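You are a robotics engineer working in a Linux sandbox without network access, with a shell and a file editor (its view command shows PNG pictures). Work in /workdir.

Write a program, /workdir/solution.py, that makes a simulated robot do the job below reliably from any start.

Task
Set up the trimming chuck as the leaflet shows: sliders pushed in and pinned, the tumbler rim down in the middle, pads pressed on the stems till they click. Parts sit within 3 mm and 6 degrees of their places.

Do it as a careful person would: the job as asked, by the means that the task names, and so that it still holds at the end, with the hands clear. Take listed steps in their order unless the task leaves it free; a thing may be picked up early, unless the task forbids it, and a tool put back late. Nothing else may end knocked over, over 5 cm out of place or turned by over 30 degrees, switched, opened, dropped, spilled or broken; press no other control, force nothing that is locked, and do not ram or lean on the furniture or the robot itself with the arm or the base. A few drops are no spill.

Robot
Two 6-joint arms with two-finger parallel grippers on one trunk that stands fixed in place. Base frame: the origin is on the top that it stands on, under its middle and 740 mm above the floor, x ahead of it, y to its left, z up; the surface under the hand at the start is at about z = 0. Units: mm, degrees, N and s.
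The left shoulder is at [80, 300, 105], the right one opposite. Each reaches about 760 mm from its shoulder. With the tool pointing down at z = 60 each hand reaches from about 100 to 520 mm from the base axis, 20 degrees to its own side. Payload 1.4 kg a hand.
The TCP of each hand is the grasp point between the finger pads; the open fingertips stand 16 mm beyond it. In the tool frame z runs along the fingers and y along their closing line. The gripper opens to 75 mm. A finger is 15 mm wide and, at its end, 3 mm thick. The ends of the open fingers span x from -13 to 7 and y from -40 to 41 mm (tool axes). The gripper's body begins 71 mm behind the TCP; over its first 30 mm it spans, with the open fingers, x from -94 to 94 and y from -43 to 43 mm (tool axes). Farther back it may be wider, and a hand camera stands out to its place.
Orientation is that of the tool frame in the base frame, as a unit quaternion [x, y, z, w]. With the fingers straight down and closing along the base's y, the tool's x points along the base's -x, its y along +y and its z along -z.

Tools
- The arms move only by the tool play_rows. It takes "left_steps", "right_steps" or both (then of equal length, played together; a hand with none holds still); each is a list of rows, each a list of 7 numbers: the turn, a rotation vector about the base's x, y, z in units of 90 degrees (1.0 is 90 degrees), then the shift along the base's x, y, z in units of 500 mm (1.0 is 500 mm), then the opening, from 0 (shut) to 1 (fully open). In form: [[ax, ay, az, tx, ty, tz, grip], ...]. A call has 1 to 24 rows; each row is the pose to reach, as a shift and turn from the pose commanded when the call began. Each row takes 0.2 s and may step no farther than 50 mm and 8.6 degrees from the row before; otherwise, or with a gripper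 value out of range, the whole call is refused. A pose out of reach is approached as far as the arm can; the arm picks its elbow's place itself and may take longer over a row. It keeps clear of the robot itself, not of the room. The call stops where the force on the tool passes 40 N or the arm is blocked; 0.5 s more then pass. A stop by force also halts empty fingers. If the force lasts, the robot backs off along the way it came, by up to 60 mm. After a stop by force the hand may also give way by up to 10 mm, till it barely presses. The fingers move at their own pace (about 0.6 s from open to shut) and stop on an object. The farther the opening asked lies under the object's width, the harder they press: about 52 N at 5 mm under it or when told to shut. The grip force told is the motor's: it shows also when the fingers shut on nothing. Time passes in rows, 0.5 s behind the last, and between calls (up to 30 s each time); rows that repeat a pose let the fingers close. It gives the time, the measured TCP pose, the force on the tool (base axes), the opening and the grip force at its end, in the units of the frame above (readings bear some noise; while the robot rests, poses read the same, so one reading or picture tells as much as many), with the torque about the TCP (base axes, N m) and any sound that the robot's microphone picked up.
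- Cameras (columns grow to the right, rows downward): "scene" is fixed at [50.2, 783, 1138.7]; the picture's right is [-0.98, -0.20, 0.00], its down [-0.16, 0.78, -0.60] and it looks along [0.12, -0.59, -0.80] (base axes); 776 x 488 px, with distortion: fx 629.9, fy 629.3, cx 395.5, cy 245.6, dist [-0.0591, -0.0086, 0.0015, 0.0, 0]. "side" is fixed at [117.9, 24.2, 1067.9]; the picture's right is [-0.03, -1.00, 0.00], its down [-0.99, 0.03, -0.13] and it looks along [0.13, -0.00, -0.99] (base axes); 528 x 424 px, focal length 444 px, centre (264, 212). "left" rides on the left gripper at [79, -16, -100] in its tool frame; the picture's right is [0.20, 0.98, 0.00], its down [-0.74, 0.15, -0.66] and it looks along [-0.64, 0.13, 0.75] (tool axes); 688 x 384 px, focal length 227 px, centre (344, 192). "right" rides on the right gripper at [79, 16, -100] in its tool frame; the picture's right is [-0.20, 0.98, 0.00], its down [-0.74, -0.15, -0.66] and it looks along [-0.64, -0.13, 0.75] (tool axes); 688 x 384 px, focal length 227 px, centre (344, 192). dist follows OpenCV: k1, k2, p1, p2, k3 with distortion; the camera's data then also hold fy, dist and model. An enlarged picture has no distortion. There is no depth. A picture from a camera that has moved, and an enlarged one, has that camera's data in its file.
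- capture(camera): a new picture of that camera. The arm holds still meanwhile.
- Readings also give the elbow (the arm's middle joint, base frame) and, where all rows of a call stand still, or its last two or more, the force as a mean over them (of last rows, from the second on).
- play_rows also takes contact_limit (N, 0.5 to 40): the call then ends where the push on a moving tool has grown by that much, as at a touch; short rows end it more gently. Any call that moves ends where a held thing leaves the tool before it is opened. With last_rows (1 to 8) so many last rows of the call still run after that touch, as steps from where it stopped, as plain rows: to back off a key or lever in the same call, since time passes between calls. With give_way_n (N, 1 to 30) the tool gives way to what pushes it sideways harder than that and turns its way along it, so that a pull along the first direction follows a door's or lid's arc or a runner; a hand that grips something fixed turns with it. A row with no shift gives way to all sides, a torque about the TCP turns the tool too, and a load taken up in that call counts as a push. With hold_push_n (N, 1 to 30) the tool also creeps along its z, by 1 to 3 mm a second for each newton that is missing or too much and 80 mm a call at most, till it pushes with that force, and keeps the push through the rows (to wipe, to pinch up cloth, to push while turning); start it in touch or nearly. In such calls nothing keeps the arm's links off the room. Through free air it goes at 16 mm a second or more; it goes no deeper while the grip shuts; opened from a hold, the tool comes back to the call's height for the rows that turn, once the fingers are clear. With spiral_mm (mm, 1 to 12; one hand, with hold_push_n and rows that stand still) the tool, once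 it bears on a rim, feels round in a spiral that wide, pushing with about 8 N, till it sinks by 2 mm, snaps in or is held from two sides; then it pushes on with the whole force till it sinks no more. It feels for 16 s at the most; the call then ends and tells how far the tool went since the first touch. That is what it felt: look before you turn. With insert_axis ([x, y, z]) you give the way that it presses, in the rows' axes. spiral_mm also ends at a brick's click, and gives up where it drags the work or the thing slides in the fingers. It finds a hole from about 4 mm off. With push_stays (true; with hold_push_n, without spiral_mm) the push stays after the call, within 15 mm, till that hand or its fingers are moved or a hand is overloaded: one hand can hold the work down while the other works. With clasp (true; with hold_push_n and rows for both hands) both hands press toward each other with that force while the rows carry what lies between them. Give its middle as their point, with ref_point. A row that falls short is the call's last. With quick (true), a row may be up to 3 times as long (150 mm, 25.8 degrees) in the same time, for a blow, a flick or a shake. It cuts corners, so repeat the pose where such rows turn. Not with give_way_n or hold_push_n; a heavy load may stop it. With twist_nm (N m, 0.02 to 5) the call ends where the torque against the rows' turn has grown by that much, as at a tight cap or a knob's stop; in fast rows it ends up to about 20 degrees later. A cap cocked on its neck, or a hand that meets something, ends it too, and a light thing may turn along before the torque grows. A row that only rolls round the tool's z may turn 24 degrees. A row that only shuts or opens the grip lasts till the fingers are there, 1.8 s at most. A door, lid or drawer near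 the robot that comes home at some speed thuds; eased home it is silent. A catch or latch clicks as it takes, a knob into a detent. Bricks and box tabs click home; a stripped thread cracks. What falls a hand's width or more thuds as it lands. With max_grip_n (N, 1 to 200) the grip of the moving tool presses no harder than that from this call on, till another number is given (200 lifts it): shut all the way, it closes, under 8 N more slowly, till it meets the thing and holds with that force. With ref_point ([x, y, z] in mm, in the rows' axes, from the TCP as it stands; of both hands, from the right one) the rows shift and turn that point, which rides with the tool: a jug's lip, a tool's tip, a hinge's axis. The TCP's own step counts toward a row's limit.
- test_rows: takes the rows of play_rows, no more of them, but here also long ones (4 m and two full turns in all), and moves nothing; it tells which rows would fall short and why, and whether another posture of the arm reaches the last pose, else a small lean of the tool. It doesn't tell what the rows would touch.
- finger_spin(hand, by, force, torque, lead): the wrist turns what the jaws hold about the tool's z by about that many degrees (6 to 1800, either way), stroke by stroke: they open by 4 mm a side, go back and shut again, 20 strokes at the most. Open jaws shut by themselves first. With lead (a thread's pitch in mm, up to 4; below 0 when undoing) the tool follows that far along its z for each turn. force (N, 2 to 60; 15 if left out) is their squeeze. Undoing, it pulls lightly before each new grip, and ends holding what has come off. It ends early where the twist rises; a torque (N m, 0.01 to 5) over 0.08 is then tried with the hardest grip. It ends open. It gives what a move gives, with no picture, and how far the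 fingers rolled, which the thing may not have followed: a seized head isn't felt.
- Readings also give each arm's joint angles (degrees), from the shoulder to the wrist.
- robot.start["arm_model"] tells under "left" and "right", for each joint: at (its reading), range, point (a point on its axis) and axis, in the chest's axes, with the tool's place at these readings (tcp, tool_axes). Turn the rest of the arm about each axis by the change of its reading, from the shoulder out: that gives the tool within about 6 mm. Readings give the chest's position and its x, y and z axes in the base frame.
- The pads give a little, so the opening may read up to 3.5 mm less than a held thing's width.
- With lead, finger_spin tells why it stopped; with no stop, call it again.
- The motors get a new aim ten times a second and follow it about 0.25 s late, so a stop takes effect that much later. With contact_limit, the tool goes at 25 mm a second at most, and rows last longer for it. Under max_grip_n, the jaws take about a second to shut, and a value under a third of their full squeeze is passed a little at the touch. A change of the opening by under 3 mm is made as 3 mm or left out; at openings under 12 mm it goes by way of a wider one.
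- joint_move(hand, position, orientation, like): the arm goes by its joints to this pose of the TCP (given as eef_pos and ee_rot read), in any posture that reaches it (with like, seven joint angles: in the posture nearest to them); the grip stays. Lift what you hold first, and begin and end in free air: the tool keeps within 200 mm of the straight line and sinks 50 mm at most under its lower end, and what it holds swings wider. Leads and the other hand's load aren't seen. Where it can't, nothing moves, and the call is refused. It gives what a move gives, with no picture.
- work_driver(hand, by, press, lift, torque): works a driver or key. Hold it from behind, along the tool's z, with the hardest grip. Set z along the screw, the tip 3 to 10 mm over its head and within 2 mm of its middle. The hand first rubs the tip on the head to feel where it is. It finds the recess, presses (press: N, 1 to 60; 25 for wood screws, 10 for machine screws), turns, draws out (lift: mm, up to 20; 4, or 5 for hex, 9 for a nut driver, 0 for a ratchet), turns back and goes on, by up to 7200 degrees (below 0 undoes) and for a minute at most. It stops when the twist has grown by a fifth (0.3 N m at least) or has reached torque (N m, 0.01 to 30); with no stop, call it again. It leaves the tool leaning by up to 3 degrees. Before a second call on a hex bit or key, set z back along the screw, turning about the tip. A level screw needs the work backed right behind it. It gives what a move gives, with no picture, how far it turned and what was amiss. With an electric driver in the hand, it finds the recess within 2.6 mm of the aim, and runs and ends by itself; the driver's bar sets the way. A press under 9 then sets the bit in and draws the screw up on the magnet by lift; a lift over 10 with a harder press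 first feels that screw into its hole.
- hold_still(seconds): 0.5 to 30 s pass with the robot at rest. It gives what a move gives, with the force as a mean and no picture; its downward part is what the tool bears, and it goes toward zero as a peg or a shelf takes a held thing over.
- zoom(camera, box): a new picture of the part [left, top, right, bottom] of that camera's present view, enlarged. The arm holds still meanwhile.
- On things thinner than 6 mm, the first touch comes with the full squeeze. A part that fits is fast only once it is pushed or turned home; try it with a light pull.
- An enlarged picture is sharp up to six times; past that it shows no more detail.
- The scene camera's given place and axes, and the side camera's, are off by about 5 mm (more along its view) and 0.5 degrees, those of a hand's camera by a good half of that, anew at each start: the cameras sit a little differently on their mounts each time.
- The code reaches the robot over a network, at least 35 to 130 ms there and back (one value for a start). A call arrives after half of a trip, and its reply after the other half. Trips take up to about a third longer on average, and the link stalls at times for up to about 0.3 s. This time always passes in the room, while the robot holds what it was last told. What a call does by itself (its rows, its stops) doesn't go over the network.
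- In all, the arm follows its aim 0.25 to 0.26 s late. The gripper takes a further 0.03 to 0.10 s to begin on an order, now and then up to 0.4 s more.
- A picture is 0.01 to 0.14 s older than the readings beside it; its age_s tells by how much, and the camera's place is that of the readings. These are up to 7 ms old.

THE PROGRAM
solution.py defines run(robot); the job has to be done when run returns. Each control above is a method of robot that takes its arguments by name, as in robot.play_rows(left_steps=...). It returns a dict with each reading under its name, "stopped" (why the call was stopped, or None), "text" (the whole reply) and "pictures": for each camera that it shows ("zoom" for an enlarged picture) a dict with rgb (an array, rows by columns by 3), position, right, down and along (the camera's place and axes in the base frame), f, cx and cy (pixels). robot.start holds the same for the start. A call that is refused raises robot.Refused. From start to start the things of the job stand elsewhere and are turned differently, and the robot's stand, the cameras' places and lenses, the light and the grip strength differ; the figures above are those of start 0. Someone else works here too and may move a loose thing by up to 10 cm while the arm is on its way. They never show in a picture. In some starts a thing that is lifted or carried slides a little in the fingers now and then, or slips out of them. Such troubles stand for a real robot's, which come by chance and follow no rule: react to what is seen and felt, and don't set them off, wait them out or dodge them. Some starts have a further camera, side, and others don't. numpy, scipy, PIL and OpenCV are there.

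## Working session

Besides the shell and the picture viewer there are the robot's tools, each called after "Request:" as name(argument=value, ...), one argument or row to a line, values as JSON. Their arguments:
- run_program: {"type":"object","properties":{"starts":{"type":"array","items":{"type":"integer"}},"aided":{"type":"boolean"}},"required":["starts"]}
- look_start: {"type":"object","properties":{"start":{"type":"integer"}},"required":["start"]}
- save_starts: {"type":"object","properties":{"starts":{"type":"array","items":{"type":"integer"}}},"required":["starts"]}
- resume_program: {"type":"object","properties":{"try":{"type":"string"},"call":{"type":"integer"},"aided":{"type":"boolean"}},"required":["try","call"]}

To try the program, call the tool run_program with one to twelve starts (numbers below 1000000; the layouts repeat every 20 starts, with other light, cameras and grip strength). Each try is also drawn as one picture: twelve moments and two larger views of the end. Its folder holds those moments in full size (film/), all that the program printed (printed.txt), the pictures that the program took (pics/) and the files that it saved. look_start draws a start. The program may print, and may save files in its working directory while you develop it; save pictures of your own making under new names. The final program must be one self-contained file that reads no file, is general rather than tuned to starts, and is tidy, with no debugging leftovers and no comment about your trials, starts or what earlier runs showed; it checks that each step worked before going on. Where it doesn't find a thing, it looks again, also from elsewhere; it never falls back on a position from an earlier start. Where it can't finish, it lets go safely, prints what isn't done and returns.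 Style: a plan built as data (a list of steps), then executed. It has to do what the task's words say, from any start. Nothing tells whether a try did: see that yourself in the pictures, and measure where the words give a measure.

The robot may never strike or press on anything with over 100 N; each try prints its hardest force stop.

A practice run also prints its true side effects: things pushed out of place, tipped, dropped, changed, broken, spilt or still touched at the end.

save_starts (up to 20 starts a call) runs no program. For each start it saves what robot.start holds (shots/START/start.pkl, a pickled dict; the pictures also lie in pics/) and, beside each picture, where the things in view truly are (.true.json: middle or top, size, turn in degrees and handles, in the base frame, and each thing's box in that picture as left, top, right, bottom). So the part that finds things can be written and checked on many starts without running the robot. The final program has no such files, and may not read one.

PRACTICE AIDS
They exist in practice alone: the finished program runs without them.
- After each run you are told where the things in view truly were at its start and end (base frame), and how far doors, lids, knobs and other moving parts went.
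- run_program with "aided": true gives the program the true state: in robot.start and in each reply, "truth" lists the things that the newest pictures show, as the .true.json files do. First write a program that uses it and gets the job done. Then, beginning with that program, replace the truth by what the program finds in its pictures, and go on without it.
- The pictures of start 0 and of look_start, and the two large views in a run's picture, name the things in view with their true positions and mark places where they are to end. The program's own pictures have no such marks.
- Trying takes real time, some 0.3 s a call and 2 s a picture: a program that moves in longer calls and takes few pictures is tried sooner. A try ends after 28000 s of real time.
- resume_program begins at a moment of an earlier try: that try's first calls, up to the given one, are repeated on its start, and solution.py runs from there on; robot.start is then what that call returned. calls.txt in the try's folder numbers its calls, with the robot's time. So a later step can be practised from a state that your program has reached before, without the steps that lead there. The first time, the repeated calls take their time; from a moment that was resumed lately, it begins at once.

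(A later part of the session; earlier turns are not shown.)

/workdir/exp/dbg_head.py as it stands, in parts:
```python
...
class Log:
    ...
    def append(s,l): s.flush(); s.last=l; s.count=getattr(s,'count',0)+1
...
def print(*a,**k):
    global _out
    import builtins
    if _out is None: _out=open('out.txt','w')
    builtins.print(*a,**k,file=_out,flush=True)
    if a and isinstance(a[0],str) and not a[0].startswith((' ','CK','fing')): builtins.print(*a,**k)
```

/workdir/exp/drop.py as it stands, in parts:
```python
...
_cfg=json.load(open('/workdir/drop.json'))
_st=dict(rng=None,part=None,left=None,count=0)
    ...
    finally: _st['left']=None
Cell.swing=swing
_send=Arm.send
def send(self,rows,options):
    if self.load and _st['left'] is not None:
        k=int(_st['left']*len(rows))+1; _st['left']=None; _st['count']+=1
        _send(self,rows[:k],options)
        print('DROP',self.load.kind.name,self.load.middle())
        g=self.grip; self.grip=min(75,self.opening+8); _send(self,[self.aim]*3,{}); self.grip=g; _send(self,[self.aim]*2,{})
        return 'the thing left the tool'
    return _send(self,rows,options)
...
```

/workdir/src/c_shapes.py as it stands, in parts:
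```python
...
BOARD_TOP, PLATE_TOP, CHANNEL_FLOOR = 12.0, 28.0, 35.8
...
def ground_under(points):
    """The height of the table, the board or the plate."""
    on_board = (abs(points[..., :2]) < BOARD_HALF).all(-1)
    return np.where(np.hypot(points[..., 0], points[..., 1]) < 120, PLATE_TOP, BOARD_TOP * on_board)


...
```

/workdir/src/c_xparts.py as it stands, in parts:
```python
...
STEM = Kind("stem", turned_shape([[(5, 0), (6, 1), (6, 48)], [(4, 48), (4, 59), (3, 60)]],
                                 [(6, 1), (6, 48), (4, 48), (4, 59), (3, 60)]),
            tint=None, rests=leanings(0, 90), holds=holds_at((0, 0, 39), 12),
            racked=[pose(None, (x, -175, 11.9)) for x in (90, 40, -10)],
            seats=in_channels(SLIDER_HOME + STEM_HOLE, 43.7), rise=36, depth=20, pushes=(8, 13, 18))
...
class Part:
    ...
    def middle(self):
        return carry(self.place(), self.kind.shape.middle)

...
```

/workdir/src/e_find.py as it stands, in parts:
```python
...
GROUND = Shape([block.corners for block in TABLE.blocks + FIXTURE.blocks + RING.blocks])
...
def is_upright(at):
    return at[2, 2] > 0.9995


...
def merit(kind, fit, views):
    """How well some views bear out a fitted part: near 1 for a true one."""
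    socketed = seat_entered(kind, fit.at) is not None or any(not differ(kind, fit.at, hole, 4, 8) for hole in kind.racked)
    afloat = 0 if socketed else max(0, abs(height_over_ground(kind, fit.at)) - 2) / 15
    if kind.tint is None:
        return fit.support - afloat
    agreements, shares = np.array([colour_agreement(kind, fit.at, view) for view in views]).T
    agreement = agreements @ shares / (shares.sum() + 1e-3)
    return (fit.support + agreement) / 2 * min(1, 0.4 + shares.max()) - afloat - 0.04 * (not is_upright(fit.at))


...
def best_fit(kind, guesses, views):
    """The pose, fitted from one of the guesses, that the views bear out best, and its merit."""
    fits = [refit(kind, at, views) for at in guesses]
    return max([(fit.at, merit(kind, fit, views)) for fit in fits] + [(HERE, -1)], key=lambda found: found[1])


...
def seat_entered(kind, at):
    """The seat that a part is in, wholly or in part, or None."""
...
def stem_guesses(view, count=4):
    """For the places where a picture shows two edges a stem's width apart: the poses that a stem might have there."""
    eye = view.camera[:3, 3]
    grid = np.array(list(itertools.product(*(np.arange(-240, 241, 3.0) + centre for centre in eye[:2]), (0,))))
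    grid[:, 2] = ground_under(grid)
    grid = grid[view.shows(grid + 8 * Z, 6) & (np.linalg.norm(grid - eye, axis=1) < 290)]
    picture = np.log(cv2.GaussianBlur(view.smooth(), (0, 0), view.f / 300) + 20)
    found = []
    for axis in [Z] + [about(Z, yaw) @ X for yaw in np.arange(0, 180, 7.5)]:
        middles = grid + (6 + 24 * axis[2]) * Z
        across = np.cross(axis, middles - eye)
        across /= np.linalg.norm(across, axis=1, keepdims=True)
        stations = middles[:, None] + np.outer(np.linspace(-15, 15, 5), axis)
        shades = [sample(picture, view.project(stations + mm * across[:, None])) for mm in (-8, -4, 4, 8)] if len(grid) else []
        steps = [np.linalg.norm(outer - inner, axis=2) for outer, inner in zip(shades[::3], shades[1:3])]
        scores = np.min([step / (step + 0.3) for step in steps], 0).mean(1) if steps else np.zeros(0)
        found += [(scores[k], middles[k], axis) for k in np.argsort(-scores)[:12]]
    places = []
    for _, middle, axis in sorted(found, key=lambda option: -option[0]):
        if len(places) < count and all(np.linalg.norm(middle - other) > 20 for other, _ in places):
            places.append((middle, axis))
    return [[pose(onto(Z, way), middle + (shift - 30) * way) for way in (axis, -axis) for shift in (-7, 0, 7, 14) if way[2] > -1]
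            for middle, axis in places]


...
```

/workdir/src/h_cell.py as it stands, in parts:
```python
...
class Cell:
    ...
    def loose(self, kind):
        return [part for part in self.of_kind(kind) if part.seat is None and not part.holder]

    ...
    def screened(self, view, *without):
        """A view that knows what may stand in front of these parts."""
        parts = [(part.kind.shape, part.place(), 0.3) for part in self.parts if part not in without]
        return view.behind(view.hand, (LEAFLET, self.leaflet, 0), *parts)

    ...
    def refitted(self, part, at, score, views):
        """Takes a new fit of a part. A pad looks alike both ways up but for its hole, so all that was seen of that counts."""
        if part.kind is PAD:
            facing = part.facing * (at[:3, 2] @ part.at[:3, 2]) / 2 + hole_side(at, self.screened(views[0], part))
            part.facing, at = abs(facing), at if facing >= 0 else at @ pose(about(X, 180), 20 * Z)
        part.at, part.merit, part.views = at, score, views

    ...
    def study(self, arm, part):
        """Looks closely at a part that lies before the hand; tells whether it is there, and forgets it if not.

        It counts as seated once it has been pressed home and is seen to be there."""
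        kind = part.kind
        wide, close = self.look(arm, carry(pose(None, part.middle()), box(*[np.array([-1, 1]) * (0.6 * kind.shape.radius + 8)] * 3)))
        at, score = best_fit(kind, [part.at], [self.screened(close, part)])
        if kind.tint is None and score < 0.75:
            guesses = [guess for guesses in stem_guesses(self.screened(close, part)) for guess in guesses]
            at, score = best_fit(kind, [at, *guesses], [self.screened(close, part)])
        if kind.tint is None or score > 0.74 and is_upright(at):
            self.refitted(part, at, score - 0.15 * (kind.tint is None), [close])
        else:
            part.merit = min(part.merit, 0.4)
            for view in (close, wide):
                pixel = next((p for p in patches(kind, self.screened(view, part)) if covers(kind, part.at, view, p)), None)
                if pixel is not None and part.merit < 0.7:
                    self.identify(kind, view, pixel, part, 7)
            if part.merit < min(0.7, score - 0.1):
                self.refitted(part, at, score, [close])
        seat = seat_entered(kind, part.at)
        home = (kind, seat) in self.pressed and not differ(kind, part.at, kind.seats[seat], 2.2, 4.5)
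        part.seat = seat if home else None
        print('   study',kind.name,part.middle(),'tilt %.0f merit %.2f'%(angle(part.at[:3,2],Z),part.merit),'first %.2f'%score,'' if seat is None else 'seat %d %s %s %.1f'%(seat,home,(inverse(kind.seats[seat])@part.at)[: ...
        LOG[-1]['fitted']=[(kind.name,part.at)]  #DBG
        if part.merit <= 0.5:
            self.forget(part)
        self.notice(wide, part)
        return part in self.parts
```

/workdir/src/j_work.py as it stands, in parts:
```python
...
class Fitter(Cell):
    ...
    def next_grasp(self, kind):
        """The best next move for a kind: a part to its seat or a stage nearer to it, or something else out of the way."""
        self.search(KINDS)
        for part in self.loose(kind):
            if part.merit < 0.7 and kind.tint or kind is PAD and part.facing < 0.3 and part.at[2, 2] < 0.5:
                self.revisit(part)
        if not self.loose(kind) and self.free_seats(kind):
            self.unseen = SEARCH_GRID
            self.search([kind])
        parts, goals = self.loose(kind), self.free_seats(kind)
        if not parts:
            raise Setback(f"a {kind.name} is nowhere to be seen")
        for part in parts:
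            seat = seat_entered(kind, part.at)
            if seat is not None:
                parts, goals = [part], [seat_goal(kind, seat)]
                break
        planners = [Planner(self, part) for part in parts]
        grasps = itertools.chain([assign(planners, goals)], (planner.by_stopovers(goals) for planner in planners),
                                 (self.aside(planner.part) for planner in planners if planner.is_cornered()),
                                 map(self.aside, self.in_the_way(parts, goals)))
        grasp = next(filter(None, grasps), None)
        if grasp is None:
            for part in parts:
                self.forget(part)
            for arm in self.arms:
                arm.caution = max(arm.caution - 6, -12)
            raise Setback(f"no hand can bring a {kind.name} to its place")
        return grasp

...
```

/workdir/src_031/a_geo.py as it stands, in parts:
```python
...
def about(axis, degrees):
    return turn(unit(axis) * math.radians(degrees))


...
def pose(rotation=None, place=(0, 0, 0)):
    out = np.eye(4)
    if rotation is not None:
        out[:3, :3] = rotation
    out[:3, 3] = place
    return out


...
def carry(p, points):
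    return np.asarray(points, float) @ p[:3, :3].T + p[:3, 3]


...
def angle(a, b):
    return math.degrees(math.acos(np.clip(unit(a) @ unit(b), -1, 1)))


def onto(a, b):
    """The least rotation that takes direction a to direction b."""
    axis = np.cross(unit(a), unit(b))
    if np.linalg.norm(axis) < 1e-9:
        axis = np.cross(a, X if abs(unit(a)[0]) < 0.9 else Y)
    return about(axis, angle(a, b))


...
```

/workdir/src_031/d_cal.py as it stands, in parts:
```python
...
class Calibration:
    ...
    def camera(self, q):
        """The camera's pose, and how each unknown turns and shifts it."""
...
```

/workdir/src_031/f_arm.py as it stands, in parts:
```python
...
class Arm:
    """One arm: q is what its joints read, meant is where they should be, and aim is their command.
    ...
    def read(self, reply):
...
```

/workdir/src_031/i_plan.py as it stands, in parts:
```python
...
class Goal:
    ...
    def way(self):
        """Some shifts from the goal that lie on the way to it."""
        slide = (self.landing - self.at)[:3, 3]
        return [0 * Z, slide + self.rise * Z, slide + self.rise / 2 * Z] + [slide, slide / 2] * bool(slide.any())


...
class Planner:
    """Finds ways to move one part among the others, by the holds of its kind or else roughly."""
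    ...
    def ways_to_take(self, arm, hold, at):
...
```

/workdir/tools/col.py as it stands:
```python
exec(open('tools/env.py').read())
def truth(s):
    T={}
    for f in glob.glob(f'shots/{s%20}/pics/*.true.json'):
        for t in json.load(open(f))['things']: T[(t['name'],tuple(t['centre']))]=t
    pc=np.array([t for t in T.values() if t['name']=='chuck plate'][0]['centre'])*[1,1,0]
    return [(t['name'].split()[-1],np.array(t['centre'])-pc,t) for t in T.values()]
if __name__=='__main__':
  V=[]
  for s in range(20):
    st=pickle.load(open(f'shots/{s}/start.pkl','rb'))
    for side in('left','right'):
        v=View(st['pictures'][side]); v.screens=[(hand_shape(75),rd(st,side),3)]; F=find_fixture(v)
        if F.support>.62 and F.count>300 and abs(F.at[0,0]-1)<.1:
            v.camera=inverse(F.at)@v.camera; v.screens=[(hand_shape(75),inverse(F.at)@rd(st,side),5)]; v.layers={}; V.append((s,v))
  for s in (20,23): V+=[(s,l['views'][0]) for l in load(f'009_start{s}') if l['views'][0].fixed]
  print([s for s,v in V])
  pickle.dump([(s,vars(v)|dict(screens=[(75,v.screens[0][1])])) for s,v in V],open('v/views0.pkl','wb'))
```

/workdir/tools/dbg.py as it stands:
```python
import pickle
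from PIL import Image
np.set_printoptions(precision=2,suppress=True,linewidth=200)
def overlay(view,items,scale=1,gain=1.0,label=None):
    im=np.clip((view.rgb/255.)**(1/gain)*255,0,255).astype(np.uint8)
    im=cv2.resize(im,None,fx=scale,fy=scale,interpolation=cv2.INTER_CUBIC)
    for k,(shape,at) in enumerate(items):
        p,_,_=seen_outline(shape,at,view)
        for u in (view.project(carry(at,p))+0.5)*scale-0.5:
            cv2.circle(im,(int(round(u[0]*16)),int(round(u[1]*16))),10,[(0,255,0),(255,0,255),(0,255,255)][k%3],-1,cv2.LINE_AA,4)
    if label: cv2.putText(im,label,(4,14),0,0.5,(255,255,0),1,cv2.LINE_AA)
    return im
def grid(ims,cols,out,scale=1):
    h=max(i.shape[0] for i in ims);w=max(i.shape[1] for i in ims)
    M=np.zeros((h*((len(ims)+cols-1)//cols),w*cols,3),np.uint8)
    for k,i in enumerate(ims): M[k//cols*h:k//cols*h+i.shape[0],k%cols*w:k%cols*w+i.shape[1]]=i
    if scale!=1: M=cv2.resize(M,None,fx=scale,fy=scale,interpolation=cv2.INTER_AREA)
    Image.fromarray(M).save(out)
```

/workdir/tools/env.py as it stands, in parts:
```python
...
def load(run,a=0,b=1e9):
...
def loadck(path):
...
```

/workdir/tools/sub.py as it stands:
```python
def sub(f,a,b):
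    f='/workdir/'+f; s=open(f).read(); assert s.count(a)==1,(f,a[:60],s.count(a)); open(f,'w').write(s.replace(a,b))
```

Request:
resume_program(
  try="032_start15",
  call=377,
)

```text
start 15: the program ran to its end; ended at 745 s after 126 calls; force stops 0; side effects: none; picture: runs/033_start15/film.png
truly, at the start (base frame, mm): jaw slider middle [490.0, 204.0, 26.0], turned -5.0 degrees; locking pin middle [445.0, 265.0, 30.0], turned -90.0 degrees; jaw stem middle [445.0, -175.0, 42.0], turned -90.0 degrees; jaw slider middle [363.0, 204.0, 26.0], turned -105.0 degrees; locking pin middle [390.0, 265.0, 30.0], turned -90.0 degrees; jaw stem middle [395.0, -175.0, 42.0], turned -90.0 degrees; jaw slider middle [296.0, 173.0, 26.0], turned 16.0 degrees; locking pin middle [335.0, 265.0, 30.0], turned -90.0 degrees; jaw stem middle [345.0, -175.0, 42.0], turned -90.0 degrees; upturned tumbler middle [167.0, -172.0, 43.0], turned -133.0 degrees; jaw pad middle [450.0, -255.0, 22.0], turned 90.0 degrees; jaw pad middle [473.0, -306.0, 22.0], turned 174.0 degrees; jaw pad middle [314.0, -263.0, 22.0], turned 128.0 degrees; orange t-shirt middle [364.0, 582.0, 32.0], its own corners (two of the hem, then the upper outer ends) [[359.0, 661.0, 1.0], [369.0, 589.0, 1.0], [266.0, 532.0, 1.0], [441.0, 637.0, 1.0]], the middle of its top edge [342.0, 498.0, 5.0], 21% lying open; chuck plate middle [355.0, 0.0, 28.0], turned -90.0 degrees; chuck board middle [355.0, 0.0, 14.0], turned -90.0 degrees
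truly, at the end (base frame, mm): jaw slider middle [414.0, 0.0, 50.0], turned 0.0 degrees; locking pin middle [318.0, 64.0, 46.0], turned -152.0 degrees; jaw stem middle [334.0, 36.0, 74.0], turned -26.0 degrees; jaw slider middle [325.0, 51.0, 50.0], turned 120.0 degrees; locking pin middle [318.0, -64.0, 46.0], turned 137.0 degrees; jaw stem middle [334.0, -35.0, 74.0], turned -25.0 degrees; jaw slider middle [325.0, -51.0, 50.0], turned -120.0 degrees; locking pin middle [429.0, 0.0, 46.0], turned -96.0 degrees; jaw stem middle [357.0, -3.0, 39.0], turned -34.0 degrees; upturned tumbler middle [167.0, -172.0, 43.0], turned -133.0 degrees; jaw pad middle [450.0, -255.0, 22.0], turned 90.0 degrees; jaw pad middle [473.0, -306.0, 22.0], turned 174.0 degrees; jaw pad middle [314.0, -263.0, 22.0], turned 128.0 degrees; orange t-shirt middle [364.0, 582.0, 32.0], its own corners (two of the hem, then the upper outer ends) [[359.0, 661.0, 1.0], [369.0, 589.0, 1.0], [266.0, 532.0, 1.0], [441.0, 637.0, 1.0]], the middle of its top edge [342.0, 498.0, 5.0], 21% lying open; chuck plate middle [355.0, 0.0, 28.0], turned -90.0 degrees; chuck board middle [355.0, 0.0, 14.0], turned -90.0 degrees
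Trouble with 'set stem 3 in its slider': no hand can bring a stem to its place
Trouble with 'set stem 3 in its slider': no hand can bring a stem to its place
Trouble with 'set stem 3 in its slider': no hand can bring a stem to its place
Trouble with 'set stem 3 in its slider': no hand can bring a stem to its place
Trouble with 'set stem 3 in its slider': no hand can bring a stem to its place
Trouble with 'set stem 3 in its slider': no hand can bring a stem to its place
Trouble with 'set stem 3 in its slider': no hand can bring a stem to its place
Trouble with 'set stem 3 in its slider': no hand can bring a stem to its place
Trouble with 'set stem 3 in its slider': no hand can bring a stem to its place
Trouble with 'set stem 3 in its slider': no hand can bring a stem to its place
Trouble with 'set stem 3 in its slider': no hand can bring a stem to its place
Trouble with 'set stem 3 in its slider': no hand can bring a stem to its place
Not done: set stem 3 in its slider; set the tumbler rim down in the middle; press pad 1 on till it clicks; press pad 2 on till it clicks; press pad 3 on till it clicks; check the chuck
```

```bash
cd /workdir && grep -v "approach\|   id " runs/033_start15/out.txt | grep "stem?.*merit 0.[789]" | head; cat > /tmp/t.py <<'E'
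exec(open('/workdir/tools/env.py').read())
L=load('033_start15',377,420)
best=min(L,key=lambda l:np.linalg.norm(l['views'][0].camera[:3,3]-[0,0,35]))
for l in L[:4]: print(l['n'],len(l['views']))
ims=[overlay(l['views'][0],[(STEM.shape,at) for n,at,*_ in l['parts'] if n=='stem'],gain=1.2) for l in L[:4]]
grid(ims,2,'v/a.png',1)
E
python3 /tmp/t.py; cat tools/env.py
```

```text
   stem? [-2. -4. 34.] tilt 90 merit 0.71
   stem? [-6. -7. 34.] tilt 84 merit 0.87
   stem? [-18. -62.  34.] tilt 92 merit 0.73
   stem? [-14. -57.  34.] tilt 91 merit 0.71
   stem? [-44. -45.  35.] tilt 87 merit 0.71
   stem? [-49. -55.  35.] tilt 91 merit 0.83
   stem? [-50. -56.  35.] tilt 91 merit 0.81
   stem? [-22. -70.  35.] tilt 90 merit 0.79
   stem? [-47. -50.  35.] tilt 92 merit 0.84
   stem? [-45. -49.  35.] tilt 85 merit 0.71
379 1
381 1
386 1
388 1
import glob,time,json,sys,os
LOG=[]
for f in sorted(glob.glob('/workdir/src/*.py')): exec(compile(open(f).read(),f,'exec'))
exec(open('/workdir/tools/dbg.py').read())
def rd(r,s): return pose(Rotation.from_quat(r[s+'_ee_rot']).as_matrix(),r[s+'_eef_pos'])
def mkview(d):
    v=View.__new__(View); v.rgb=cv2.imdecode(d['jpg'],1); v.f,v.cx,v.cy,v.camera=d['f'],d['cx'],d['cy'],d['camera']
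    v.height,v.width=v.rgb.shape[:2]; v.screens=[]; v.layers={}; v.cast=d.get('cast',np.zeros(2)); return v
def load(run,a=0,b=1e9):
    f=open(glob.glob(f'/workdir/runs/{run}*/log.pkl')[0],'rb'); lg=[]
    try:
        while 1: x=pickle.load(f); lg+=x if isinstance(x,list) else [x]
    except (EOFError,pickle.UnpicklingError): pass
    lg=[l for l in lg if a<=l.get('n',a)<=b]
    for l in lg:
        if 'views' in l:
            l['views']=[mkview(d) for d in l['views']]
            if 'tool' in l:
                for v in l['views']: v.screens=[(hand_shape(round(l.get('width',75))),l['tool'],1.0)]
    return lg
def loadck(path):
    import types; m=types.ModuleType('<run_path>'); m.__dict__.update(globals()); sys.modules['<run_path>']=m
    class FR: n=0
    class Up(pickle.Unpickler):
        def persistent_load(s,p):
            if p=='robot': return FR()
            if p in('layers','reply'): return {}
            k=[k for k in KINDS if k.name==p[1:]][0]; return k if p[0]=='K' else k.shape
    return Up(open(glob.glob('/workdir/runs/%s*/ck_%s.pkl'%path)[0],'rb')).load()
```

View /workdir/v/a.png

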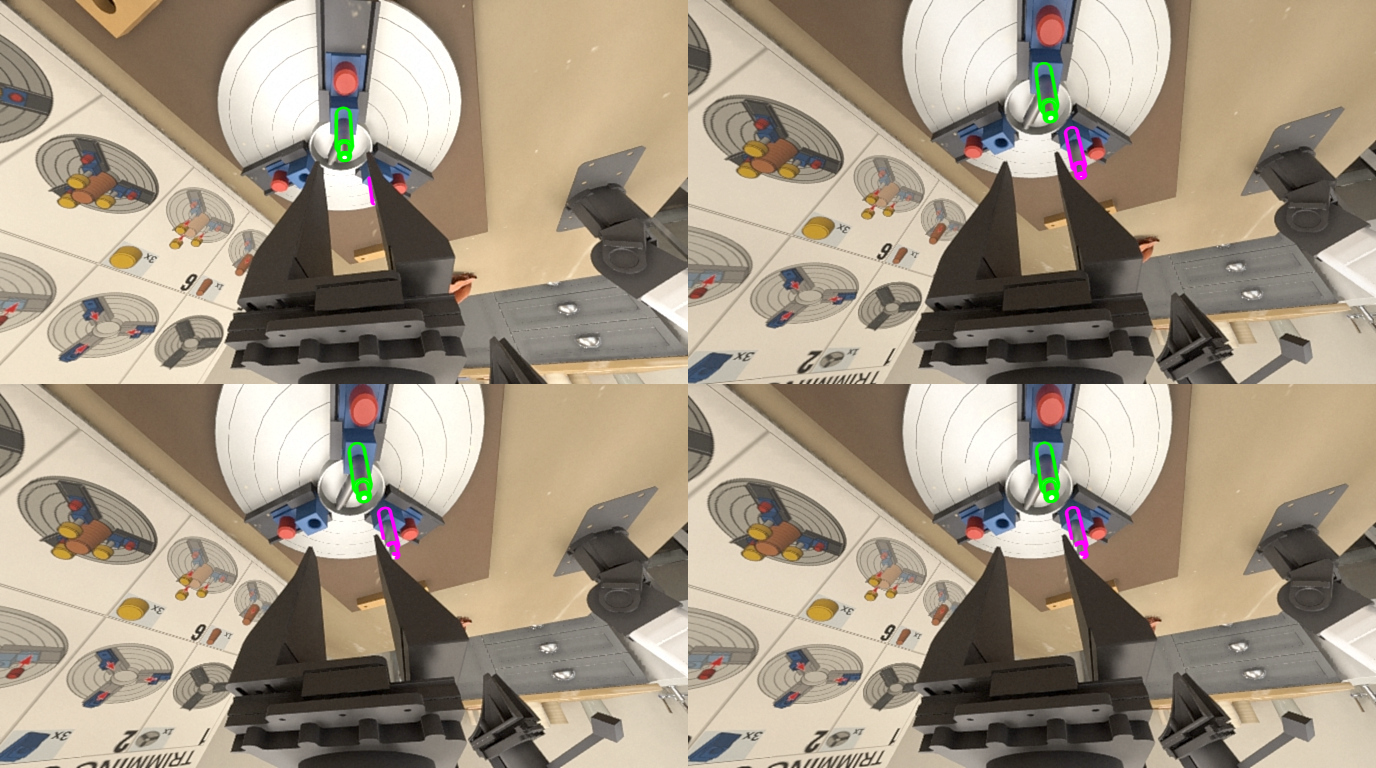

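```bash
cd /workdir && cat tools/pl.py; cat > /tmp/t.py <<'E'
exec(open('/workdir/tools/env.py').read())
c=loadck(('032_start15','377'))
p=c.loose(STEM)[0]; print(p.at.round(2),p.middle())
for roughly in (False,True):
    pl=Planner(c,p,roughly); n=0; ok=[]
    for arm in c.arms:
        for h in pl.holds:
            tools,ch=pl.ways_to_take(arm,h,p.at)
            if ch.bound<math.inf:
                n+=1
                if ch.best[0]<math.inf: ok.append((arm.side,round(ch.best[0],1),round(angle(tools[ch.best[1]][:3,2],-Z))))
    print(roughly,len(pl.holds),n,ok[:20])
E
python3 /tmp/t.py
```

```text
exec(open('tools/col.py').read().split("if __name__")[0])
class FakeRobot: n=0
def part_pose(kind,c,t,lean_dir=None):
    R=about(Z,t["yaw"])
    if t['tilt']:
        if abs(t['tilt'])>60: R=about(Z,t["yaw"]+float(os.environ.get("SG",90)))@about(Y,t["tilt"])
        else:
            d=unit([c[0]*(abs(c[0])>125),c[1]*(abs(c[1])>290),0]) if abs(c[0])>125 or abs(c[1])>290 else X
            R=about(np.cross(Z,d),t['tilt'])@R
    return pose(R,c-R@kind.shape.middle)
def mkcell(s):
    r=FakeRobot(); r.start=pickle.load(open(f'shots/{s}/start.pkl','rb')); cell=Fitter(r); cell.wary=False
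    T=truth(s); pc=np.array([t for n,c,t in T if n=='plate'][0]['centre'])*[1,1,0]
    for a in cell.arms: a.calibration.restart(pose(None,-pc)); a.calibration.sightings=[1]; a.q=PARKED[a.side]
    n,c,t=([x for x in T if x[0]=='leaflet']+[(0,np.array([270,0,0]),dict(yaw=-90))])[0]; R=about(Z,t['yaw']+90); cell.leaflet=pose(R,c*[1,1,0]-R@[96,0,0])
    cell.parts=[Part(k,part_pose(k,c,t),.9,[]) for k in KINDS for n,c,t in T if n==k.name]
    cell.search=cell.revisit=lambda *a:0
    return cell
def playout(cell,kinds=None):
    out=[]
    for k in kinds or KINDS:
        for i in range(10):
            if not cell.free_seats(k): break
            try: g=cell.next_grasp(k)
            except Setback as e:
                out.append('FAIL(%s)'%e); cell.parts=[p for p in cell.parts if p.kind is not k]+[Part(k,a,.9,[]) for a in k.seats]
                for j,p in enumerate(cell.of_kind(k)): p.seat=j
                break
            p=g.part; j=g.goal.seat
            out.append('%s%s%s:%.0f/%.0f'%(p.kind.name[:2],j if j is not None else '[%.0f,%.0f T%.0f]'%(*g.goal.at[:2,3],angle(g.goal.at[:3,2],Z)),g.arm.side[0].upper(),g.cost,angle(g.hold.tool[:3,2],-Z)*np.sign(g.hold.tool[2,0])*-1))
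            p.at=g.goal.settled; p.seat=j; out[-1]+='~'*g.hold.askew
    return ' '.join(out)
if __name__=='__main__':
  print([(k.name,len(k.holds)) for k in KINDS])
  for s in [int(a) for a in sys.argv[1:]]:
    cell=mkcell(s); t0=time.time(); o=playout(cell)
    print(s,'%.0fs'%(time.time()-t0),o,flush=True)
[[ 0.52 -0.49 -0.7  15.29]
 [-0.48  0.51 -0.71  9.99]
 [ 0.71  0.71  0.03 35.01]
 [ 0.    0.    0.    1.  ]] [ -5.66 -11.46  36.05]
False 126 57 []
True 783 740 []
```

```bash
cd /workdir && sed -n 44,352p src/b_fit.py
```

```text
def loop(corners):
    return list(zip(corners, np.roll(corners, -1, 0)))


def box_edges(corners):
    return [(corners[i], corners[i | bit]) for i in range(8) for bit in (1, 2, 4) if not i & bit]


def skin(corners, spacing):
    """Points all over the convex solid with these corners."""
    points = []
    for face in corners[ConvexHull(corners).simplices]:
        count = int(np.linalg.norm(face - np.roll(face, 1, 0), axis=1).max() / spacing) + 1
        points += [np.array([i, j, count - i - j]) @ face / count for i in range(count + 1) for j in range(count + 1 - i)]
    points = np.vstack([corners, points])
    first = np.unique(np.floor(points / spacing), axis=0, return_index=True)[1]
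    return points[np.union1d(first, np.arange(len(corners)))]


class Shape:
    """Convex blocks with the edges, drawn lines and round walls that a camera sees of them."""

    def __init__(self, blocks, edges=(), lines=(), walls=(), spacing=1.5):
        self.blocks = [Block(corners) for corners in blocks]
        self.walls = walls
        self.spacing = spacing
        points, tangents, drawn = [np.zeros((0, 3))], [np.zeros((0, 3))], []
        for is_line, group in enumerate((edges, lines)):
            for a, b in group:
                a, b = np.asarray(a, float), np.asarray(b, float)
                count = max(1, int(np.linalg.norm(b - a) / spacing))
                points.append(a + np.outer((np.arange(count) + 0.5) / count, b - a))
                tangents.append(np.tile(unit(b - a), (count, 1)))
                drawn += [is_line] * count
        self.points, self.tangents = np.vstack(points), np.vstack(tangents)
        self.drawn = np.array(drawn, bool)
        self.corners = np.vstack([block.corners for block in self.blocks])
        self.ends = np.cumsum([len(block.corners) for block in self.blocks])
        self.middle = (self.corners.min(0) + self.corners.max(0)) / 2
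        self.radius = np.linalg.norm(self.corners - self.middle, axis=1).max()

    def gap(self, points):
        return np.min([block.gap(points) for block in self.blocks], 0)

    def hides(self, points, eye, grown=0.0):
        out = np.zeros(len(points), bool)
        for block in self.blocks:
            out |= block.hides(points, eye, grown)
        return out

    def outline(self, eye):
        """Points on all edges and on the limbs of the round walls, their tangents, and which are drawn lines."""
        points, tangents = [self.points], [self.tangents]
        out, bearing = max(math.hypot(eye[0], eye[1]), 1e-6), math.atan2(eye[1], eye[0])
        for r0, z0, r1, z1 in self.walls:
            cosine = (r0 + (r1 - r0) * (eye[2] - z0) / (z1 - z0)) / out
            if abs(cosine) < 0.98:
                count = max(2, int(abs(z1 - z0) / self.spacing * 1.5))
                for a in (bearing - math.acos(cosine), bearing + math.acos(cosine)):
                    low = np.array([r0 * math.cos(a), r0 * math.sin(a), z0])
                    high = np.array([r1 * math.cos(a), r1 * math.sin(a), z1])
                    points.append(low + np.outer((np.arange(count) + 0.5) / count, high - low))
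                    tangents.append(np.tile(unit(high - low), (count, 1)))
        points = np.vstack(points)
        return points, np.vstack(tangents), np.r_[self.drawn, np.zeros(len(points) - len(self.drawn), bool)]


def turned_shape(sections, rims, spacing=1.0):
    """A body of revolution: each section is a convex profile of (radius, z), each rim a visible circle."""
    blocks = [np.vstack([circle(r, z) for r, z in section]) for section in sections]
    edges = [edge for r, z in rims for edge in loop(circle(r, z, 48))]
    walls = [(*a, *b) for section in sections for a, b in zip(section, section[1:]) if b[1] - a[1] > 3]
    return Shape(blocks, edges, walls=walls, spacing=spacing)


# ---------------------------------------------------------------- pictures

class View:
    """A picture without distortion, its camera's pose, and the placed shapes that may stand in front."""

    def __init__(self, picture):
        self.f, self.cx, self.cy = picture["f"], picture["cx"] - 0.5, picture["cy"] - 0.5
        self.rgb = np.ascontiguousarray(picture["rgb"])
        if picture.get("dist") is not None:
            lens = np.array([[self.f, 0, self.cx], [0, picture.get("fy", self.f), self.cy], [0, 0, 1]])
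            plain = np.array([[self.f, 0, self.cx], [0, self.f, self.cy], [0, 0, 1]])
            self.rgb = cv2.undistort(self.rgb, lens, np.asarray(picture["dist"], float), None, plain)
        u, _, vt = np.linalg.svd(np.array([picture["right"], picture["down"], picture["along"]]).T)
        self.camera = pose(u @ vt, picture["position"])
        self.height, self.width = self.rgb.shape[:2]
        self.screens, self.hand = [], None
        self.cast = np.zeros(2)
        self.layers = {}

    def behind(self, *screens):
        """The same picture with other things in front."""
        view = copy.copy(self)
        view.screens = list(screens)
        return view

    def around(self, point, radius, size):
        """A small square view, as if the camera were turned to a point and showed so many mm round it."""
        small = copy.copy(self)
        sight = point - self.camera[:3, 3]
        small.camera = pose(onto(self.camera[:3, 2], sight) @ self.camera[:3, :3], self.camera[:3, 3])
        small.f, small.cx, small.cy = size / 2 * np.linalg.norm(sight) / radius, (size - 1) / 2, (size - 1) / 2
        small.width, small.height, small.layers = size, size, {}
        pixels = self.project(small.camera[:3, 3] + small.rays(small.pixels()))
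        small.rgb, small.valid = sample(self.smooth() if self.f > 1.5 * small.f else self.rgb, pixels), self.inside(pixels, 0)
        return small

    def pixels(self):
        return np.dstack(np.meshgrid(np.arange(self.width), np.arange(self.height)))

    def smooth(self):
        if "smooth" not in self.layers:
            self.layers["smooth"] = cv2.GaussianBlur(self.rgb.astype(np.float32), (0, 0), 0.7)
        return self.layers["smooth"]

    def project(self, points):
        local = carry(inverse(self.camera), points)
        depth = np.maximum(local[..., 2:], 1e-3)
        return local[..., :2] / depth * self.f + (self.cx, self.cy)

    def rays(self, pixels):
        flat = (np.asarray(pixels, float) - (self.cx, self.cy)) / self.f
        return np.concatenate([flat, np.ones_like(flat[..., :1])], -1) @ self.camera[:3, :3].T

    def at_height(self, pixels, z):
        rays = self.rays(pixels)
        return self.camera[:3, 3] + rays * ((z - self.camera[2, 3]) / np.minimum(rays[..., 2:], -1e-3))

    def inside(self, pixels, border=2):
        return ((pixels >= border) & (pixels < (self.width - 1 - border, self.height - 1 - border))).all(-1)

    def shows(self, points, border=2):
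        """Which points lie in the picture with nothing known in front of them."""
        seen = self.inside(self.project(points), border)
        for shape, at, grown in self.screens:
            back = inverse(at)
            seen[seen] = ~shape.hides(carry(back, points[seen]), carry(back, self.camera[:3, 3]), grown)
        return seen

    def silhouette(self, shape, at):
        mask = np.zeros((self.height, self.width), np.uint8)
        pixels = (np.clip(self.project(carry(at, shape.corners)), -4000, 4000) * 4).astype(np.int32)
        for corners in np.split(pixels, shape.ends[:-1]):
            cv2.fillConvexPoly(mask, cv2.convexHull(corners), 1, shift=2)
        return mask


def sample(image, pixels):
    flat = np.ascontiguousarray(pixels.reshape(len(pixels), -1, 2), np.float32)
    values = cv2.remap(image, flat, None, cv2.INTER_LINEAR, borderMode=cv2.BORDER_REPLICATE)
    return values.reshape(pixels.shape[:-1] + image.shape[2:])


# ---------------------------------------------------------------- fitting shapes to edges

def seen_outline(shape, at, view):
    """The part of a shape's outline that a view shows, in the shape's own frame."""
    eye = carry(inverse(at), view.camera[:3, 3])
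    points, tangents, drawn = shape.outline(eye)
    seen = view.shows(carry(at, points), 4)
    seen[seen] = ~shape.hides(points[seen], eye, -0.12)
    return points[seen], tangents[seen], drawn[seen]


def find_edges(view, points, tangents, drawn, reach):
    """Looks across each model edge for edges in the picture: gives pixel, normal, and the best offsets and strengths."""
    pixels = view.project(points)
    along = view.project(points + 0.1 * tangents) - pixels
    along /= np.maximum(np.linalg.norm(along, axis=1, keepdims=True), 1e-9)
    normals = np.c_[-along[:, 1], along[:, 0]]
    steps = np.arange(-int(reach) - 3, int(reach) + 4)
    grid = (pixels[:, None, None] + normals[:, None, None] * steps[None, :, None, None]
            + along[:, None, None] * np.array([-2.0, -1, 0, 1, 2])[None, None, :, None])
    profile = sample(view.smooth(), grid).mean(2)
    light = 60 + profile.mean((1, 2))[:, None]
    step = np.linalg.norm(profile[:, 3:-1] - profile[:, 1:-3], axis=2)
    grey = profile.mean(2)
    line = np.maximum(grey[:, 4:] + grey[:, :-4] - 2 * grey[:, 2:-2], 0)
    response = np.where(drawn[:, None], line, step) * 120 / light
    before, middle, after = response[:, :-2], response[:, 1:-1], response[:, 2:]
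    peaks = np.where((middle >= before) & (middle > after), middle, 0)
    offsets = steps[3:-3] + 0.5 * (before - after) / np.minimum(before + after - 2 * middle, -1e-6)
    best = np.argsort(-peaks, axis=1)[:, :3]
    return pixels, normals, np.take_along_axis(offsets, best, 1), np.take_along_axis(peaks, best, 1)


def moved(at, step, pivot):
    """A pose after a turn step[:3] about the pivot and a shift step[3:]."""
    rotation = turn(step[:3])
    return pose(rotation @ at[:3, :3], pivot + rotation @ (at[:3, 3] - pivot) + step[3:])


def belief(degrees, mm, axes=None):
    """Information matrix of a pose whose turns and shifts along the given axes are known so well."""
    spread = np.r_[np.radians(np.broadcast_to(degrees, 3)), np.broadcast_to(mm, 3)]
    frame = np.kron(np.eye(2), np.eye(3) if axes is None else axes)
    return frame @ np.diag(spread ** -2.0) @ frame.T


class Fit:
    """A fitted pose, the share of its outline that the pictures confirm, and how well they fix it."""

    def __init__(self, at, support=0.0, count=0, information=None):
        self.at, self.support, self.count, self.information = at, support, count, information


def edge_terms(view, points, normals, pivot):
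    """Change of each point's pixel along its normal for a turn about the pivot and a shift."""
    local = carry(inverse(view.camera), points)
    pull = np.c_[normals, -(normals * local[:, :2]).sum(1) / local[:, 2]] * (view.f / local[:, 2:])
    pull = pull @ view.camera[:3, :3].T
    return np.c_[np.cross(points - pivot, pull), pull]


def fit_edges(shape, at, views, prior, reaches, pivot=None, expected=None):
    """Moves a shape till its outline lies on the pictures' edges; reaches are the search widths in pixels."""
    expected = at if expected is None else expected
    anchor = carry(inverse(at), carry(at, shape.middle) if pivot is None else pivot)
    result = Fit(at)
    for reach in reaches:
        found = []
        for view in views:
            points, tangents, drawn = seen_outline(shape, at, view)
            if len(points) >= 5:
                found.append((view, points, *find_edges(view, carry(at, points), tangents @ at[:3, :3].T, drawn, reach)))
        if not found:
            return Fit(at)
        for width in reach * np.array([0.8, 0.6, 0.45, 0.35, 0.35]):
            centre = carry(at, anchor)
            information, pull, confirmed = np.zeros((6, 6)), np.zeros(6), []
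            for view, points, pixels, normals, offsets, strengths in found:
                placed = carry(at, points)
                misses = offsets - ((view.project(placed) - pixels) * normals).sum(1)[:, None]
                trust = strengths ** 2 / (strengths ** 2 + 100) / (1 + (misses / width) ** 2) ** 2
                pick = trust.argmax(1)[:, None]
                miss, weight, strength = (np.take_along_axis(a, pick, 1)[:, 0] for a in (misses, trust, strengths))
                terms = edge_terms(view, placed, normals, centre)
                weight = weight / (1.0 + width ** 2)
                information += (terms * weight[:, None]).T @ terms
                pull += terms.T @ (weight * miss)
                confirmed.append((np.abs(miss) < max(1.0, view.f / 700)) & (strength > 5))
            drift = np.r_[turn_vector(at[:3, :3] @ expected[:3, :3].T), centre - carry(expected, anchor)]
            at = moved(at, np.linalg.solve(information + prior, pull - prior @ drift), centre)
        confirmed = np.concatenate(confirmed)
        result = Fit(at, confirmed.mean(), int(confirmed.sum()), information)
    return result


# ---------------------------------------------------------------- searching pictures

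def in_batches(score, poses, points):
    """Scores for many poses of a set of points."""
    poses = np.asarray(poses)
    return np.concatenate([score(points @ batch[:, :3, :3].transpose(0, 2, 1) + batch[:, None, :3, 3])
                           for batch in np.array_split(poses, len(poses) // 500 + 1)])


def shade_match(view, shaded, poses):
    """How well light and dark in the picture go with those of shaded points at each of the poses."""
    points, shades = shaded
    if "shades" not in view.layers:
        grey = np.log(cv2.GaussianBlur(view.rgb.mean(2, dtype=np.float32), (0, 0), 2) + 20)
        free = 1 - np.max([view.silhouette(shape, at) for shape, at, _ in view.screens], 0)
        view.layers["shades"] = np.dstack([grey, np.pad(free[2:-2, 2:-2], 2)]).astype(np.float32)

    def score(placed):
        grey, free = np.moveaxis(sample(view.layers["shades"], view.project(placed)), -1, 0)
        count = free.sum(1, keepdims=True) + 1e-3
        a, b = (free * (v - (v * free).sum(1, keepdims=True) / count) for v in (grey, shades))
        return (a * b).sum(1) / np.sqrt(((a * a).sum(1) + 0.02 * count[:, 0]) * (b * b).sum(1) + 1) * free.mean(1) ** 0.5

    return in_batches(score, poses, points)


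def edge_match(view, shape, poses):
    """How strong the picture's edges are along a shape's edges at each of some poses that differ little."""
    grey = cv2.GaussianBlur(np.log(view.rgb.mean(2, dtype=np.float32) + 20), (0, 0), 2)
    slopes = np.dstack(np.gradient(grey)[::-1])
    points, tangents = shape.points[::3], shape.tangents[::3]
    along = view.project(carry(poses[0], points + 0.1 * tangents)) - view.project(carry(poses[0], points))
    normals = np.c_[-along[:, 1], along[:, 0]] / np.linalg.norm(along, axis=1, keepdims=True)

    def score(placed):
        pixels = view.project(placed)
        strength = abs((sample(slopes, pixels) * normals).sum(-1)) * view.inside(pixels)
        return (strength / (strength + 0.02)).mean(1)

    return in_batches(score, poses, points)


def climb(score, at, pivot, degrees, mm):
    """The best-scoring pose near a first guess, by drawing poses in ever narrower clouds."""
    chance = np.random.default_rng(0)
    spread = np.r_[np.radians(np.broadcast_to(degrees, 3)), np.broadcast_to(mm, 3)]
    mean, cloud = np.zeros(6), np.eye(6)
    for _ in range(8):
        steps = chance.multivariate_normal(mean, cloud, 200)
        scores = score([moved(at, step * spread, pivot) for step in steps]) - 0.002 * (steps ** 2).sum(1)
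        best = steps[np.argsort(-scores)[:20]]
        mean, cloud = best.mean(0), 1.4 * np.cov(best.T) + 0.002 * np.eye(6)
    return moved(at, mean * spread, pivot)


def flat_poses(xs, ys, yaws):
    return [pose(rotation, (x, y, 0)) for rotation in (about(Z, yaw) for yaw in yaws) for x in xs for y in ys]
```

```bash
cd /workdir && cat > /tmp/t.py <<'E'
exec(open('/workdir/tools/env.py').read())
c=loadck(('032_start15','377'))
p=c.loose(STEM)[0]
def feasible(p,roughly):
    pl=Planner(c,p,roughly); ok=[]
    for arm in c.arms:
        for h in pl.holds:
            tools,ch=pl.ways_to_take(arm,h,p.at)
            if ch.bound<math.inf and ch.best[0]<math.inf: ok.append(round(angle(tools[ch.best[1]][:3,2],-Z)))
            if len(ok)>3: return ok
    return ok
allparts=list(c.parts)
for gap in (15,9):
  APPROACH_GAP=gap
  for stems in (True,False):
    c.parts=[q for q in allparts if stems or q.kind is not STEM or q is p]
    out=[]
    for yaw in range(0,120,15):
        d=about(Z,yaw)@about(Y,80)@Z
        p.at=pose(onto(Z,d),np.array([0,0,39])+4*d*[1,1,0]-30*d); p.merit=.8
        out.append((len(feasible(p,False)),len(feasible(p,True))))
    print(gap,stems,out,flush=True)
E
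time python3 /tmp/t.py
```

```text
15 True [(0, 0), (0, 0), (0, 0), (0, 0), (0, 0), (0, 0), (0, 0), (0, 0)]
15 False [(4, 4), (4, 4), (4, 4), (4, 4), (4, 4), (4, 4), (4, 4), (4, 4)]
9 True [(0, 0), (0, 0), (0, 0), (0, 0), (0, 0), (1, 0), (0, 0), (1, 0)]
9 False [(4, 4), (4, 4), (4, 4), (4, 4), (4, 4), (4, 4), (4, 4), (4, 4)]
real	0m35.540s
user	0m35.487s
sys	0m0.163s
```

```bash
cd /workdir && python3 - <<'E'
import pickle,numpy as np
C=pickle.load(open('runs/032_start15/calls.pkl','rb'))
i=[k for k,c in enumerate(C) if c[3].get('stopped') and 'held' in c[3]['stopped']][0]
for n,name,k,r in C[i-3:i+4]:
    print(n,name,k,r['time_s'],r['right_eef_pos'],r['right_opening'],r.get('heard'),r['stopped'])
print(C[i][3]['text'][:900])
E
python3 - <<'E'
exec(open('/workdir/tools/env.py').read())
L=load('032_start15',296,330)
ims=[overlay(l['views'][0],[],gain=1.2,label=str(l['n'])) for l in L[:4]]
print([l['n'] for l in L]);grid(ims,2,'v/a.png',1)
E
```

```text
294 play_rows {} 441.6 [444.0, -179.6, 57.1] 27.0 None None
295 play_rows {'max_grip_n': 200} 442.9 [443.8, -179.3, 56.3] 10.7 None None
296 play_rows {} 444.7 [442.6, -179.1, 84.1] 10.7 None None
297 play_rows {} 446.4 [409.4, -169.5, 174.7] 0.0 None stopped in row 5 (right hand): the held thing left the tool; the commanded pose is now the measured one
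298 joint_move {'hand': 'right', 'position': [409.3999999999999, -169.49999999999994, 174.70000000000002], 'orientation': [-0.1889502181754023, 0.9737434523959885, -0.000999736604102658, 0.12696654872103752]} 447.2 [409.3, -169.1, 174.7] 0.0 None None
299 play_rows {} 448.3 [409.2, -169.1, 174.7] 0.0 None None
300 play_rows {} 449.7 [409.2, -169.1, 174.7] 9.9 None None
time_s: 446.4
left_eef_pos: [258.2, 413.4, 180.8]
left_ee_rot: [-0.251, 0.942, 0.056, 0.215]
left_ft_force: [0.2, -0.2, 0.0]
left_wrist_torque: [-0.01, 0.03, -0.04]
left_opening: 26.4
left_grip_force: 0.1
left_joint angles: [-29.8, -22.1, 0.0, 110.5, 65.9, 90.0, 0.1]
left_elbow: [-9.1, 261.2, 349.9]
right_eef_pos: [409.4, -169.5, 174.7]
right_ee_rot: [-0.189, 0.974, -0.001, 0.127]
right_ft_force: [2.4, 1.4, 2.4]
right_wrist_torque: [-0.03, -0.02, 0.05]
right_opening: 0.0
right_grip_force: 38.9
right_joint angles: [21.8, 20.5, 0.0, 68.1, 77.1, 92.9, -0.4]
right_elbow: [165.0, -258.0, 351.9]
right joints allow a turn about the tool's z of: [120.0, -120.0]
chest position: [-0.1, -0.0, 105.1]
chest axes: [[1.0, 0.0, 0.0], [0.0, 1.0, 0.0], [0.0, 0.0, 1.0]]
stopped in row 5 (right hand): the held thing left the tool; the commanded pose is now the measured one
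[301, 303, 309, 315, 321, 325, 329]
```

```bash
cd /workdir && python3 - <<'E'
exec(open('/workdir/tools/sub.py').read())
sub('src/e_find.py','''    if kind.tint is None:
        return fit.support - afloat
''','''    if kind.tint is None:
        buried = not socketed and GROUND.gap(carry(fit.at, np.outer((8, 24, 40), Z))).min() < 3
        return fit.support - afloat - buried / 2
''')
sub('src/e_find.py','''    return [[pose(onto(Z, way), middle + (shift - 30) * way) for way in (axis, -axis) for shift in (-7, 0, 7, 14) if way[2] > -1]
            for middle, axis in places]
''','''    return [stems_along(middle, axis) for middle, axis in places]


def stems_along(middle, axis):
    """Poses of a stem on a line, either way round, with its middle near a point."""
    return [pose(onto(Z, way), middle + (shift - 30) * way) for way in (axis, -axis) for shift in (-7, 0, 7, 14) if way[2] > -0.9]
''')
sub('src/h_cell.py','''        if kind.tint is None and score < 0.75:
            guesses = [guess for guesses in stem_guesses(self.screened(close, part)) for guess in guesses]
            at, score = best_fit(kind, [at, *guesses], [self.screened(close, part)])
        if kind.tint is None or score > 0.74 and is_upright(at):
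            self.refitted(part, at, score - 0.15 * (kind.tint is None), [close])
''','''        if kind is STEM:
            if score < 0.75 or at[2, 2] < 0.9:
                guesses = sum(stem_guesses(self.screened(close, part)), stems_along(carry(at, kind.shape.middle), at[:3, 2]))
                at, score = best_fit(kind, [at, *guesses], [self.screened(close, part)])
            self.refitted(part, at, score - 0.15, [close])
        elif score > 0.74 and is_upright(at):
            self.refitted(part, at, score, [close])
''')
sub('src/j_work.py','''        for part in parts:
            seat = seat_entered(kind, part.at)
''','''        parts = [part for part in parts if ground_under(part.middle()) == PLATE_TOP] or parts
        for part in parts:
            seat = seat_entered(kind, part.at)
''')
sub('src/j_work.py','''        """The best next move for a kind: a part to its seat or a stage nearer to it, or something else out of the way."""''',
'''        """The best next move for a kind: a part to its seat or a stage nearer to it, or something else out of the way.

        What lies on the plate goes first, before more is built up round it."""''')
sub('exp/drop.py','''Cell.swing=swing
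''','''Cell.swing=swing
_approach=Arm.approach
def approach(self,*a):
    rng=_st['rng']
    if self.load and _st['count']<_cfg['most'] and rng.random()<_cfg.get('near',0)*_cfg['p'].get(self.load.kind.name,0): _st['left']=rng.random()*.3
    try: return _approach(self,*a)
    finally: _st['left']=None
Arm.approach=approach
''')
E
echo '{"seed":2,"most":2,"near":0.15,"p":{"stem":0.5}}' > drop.json; ./build.sh drop
```

```text
(no output)
```

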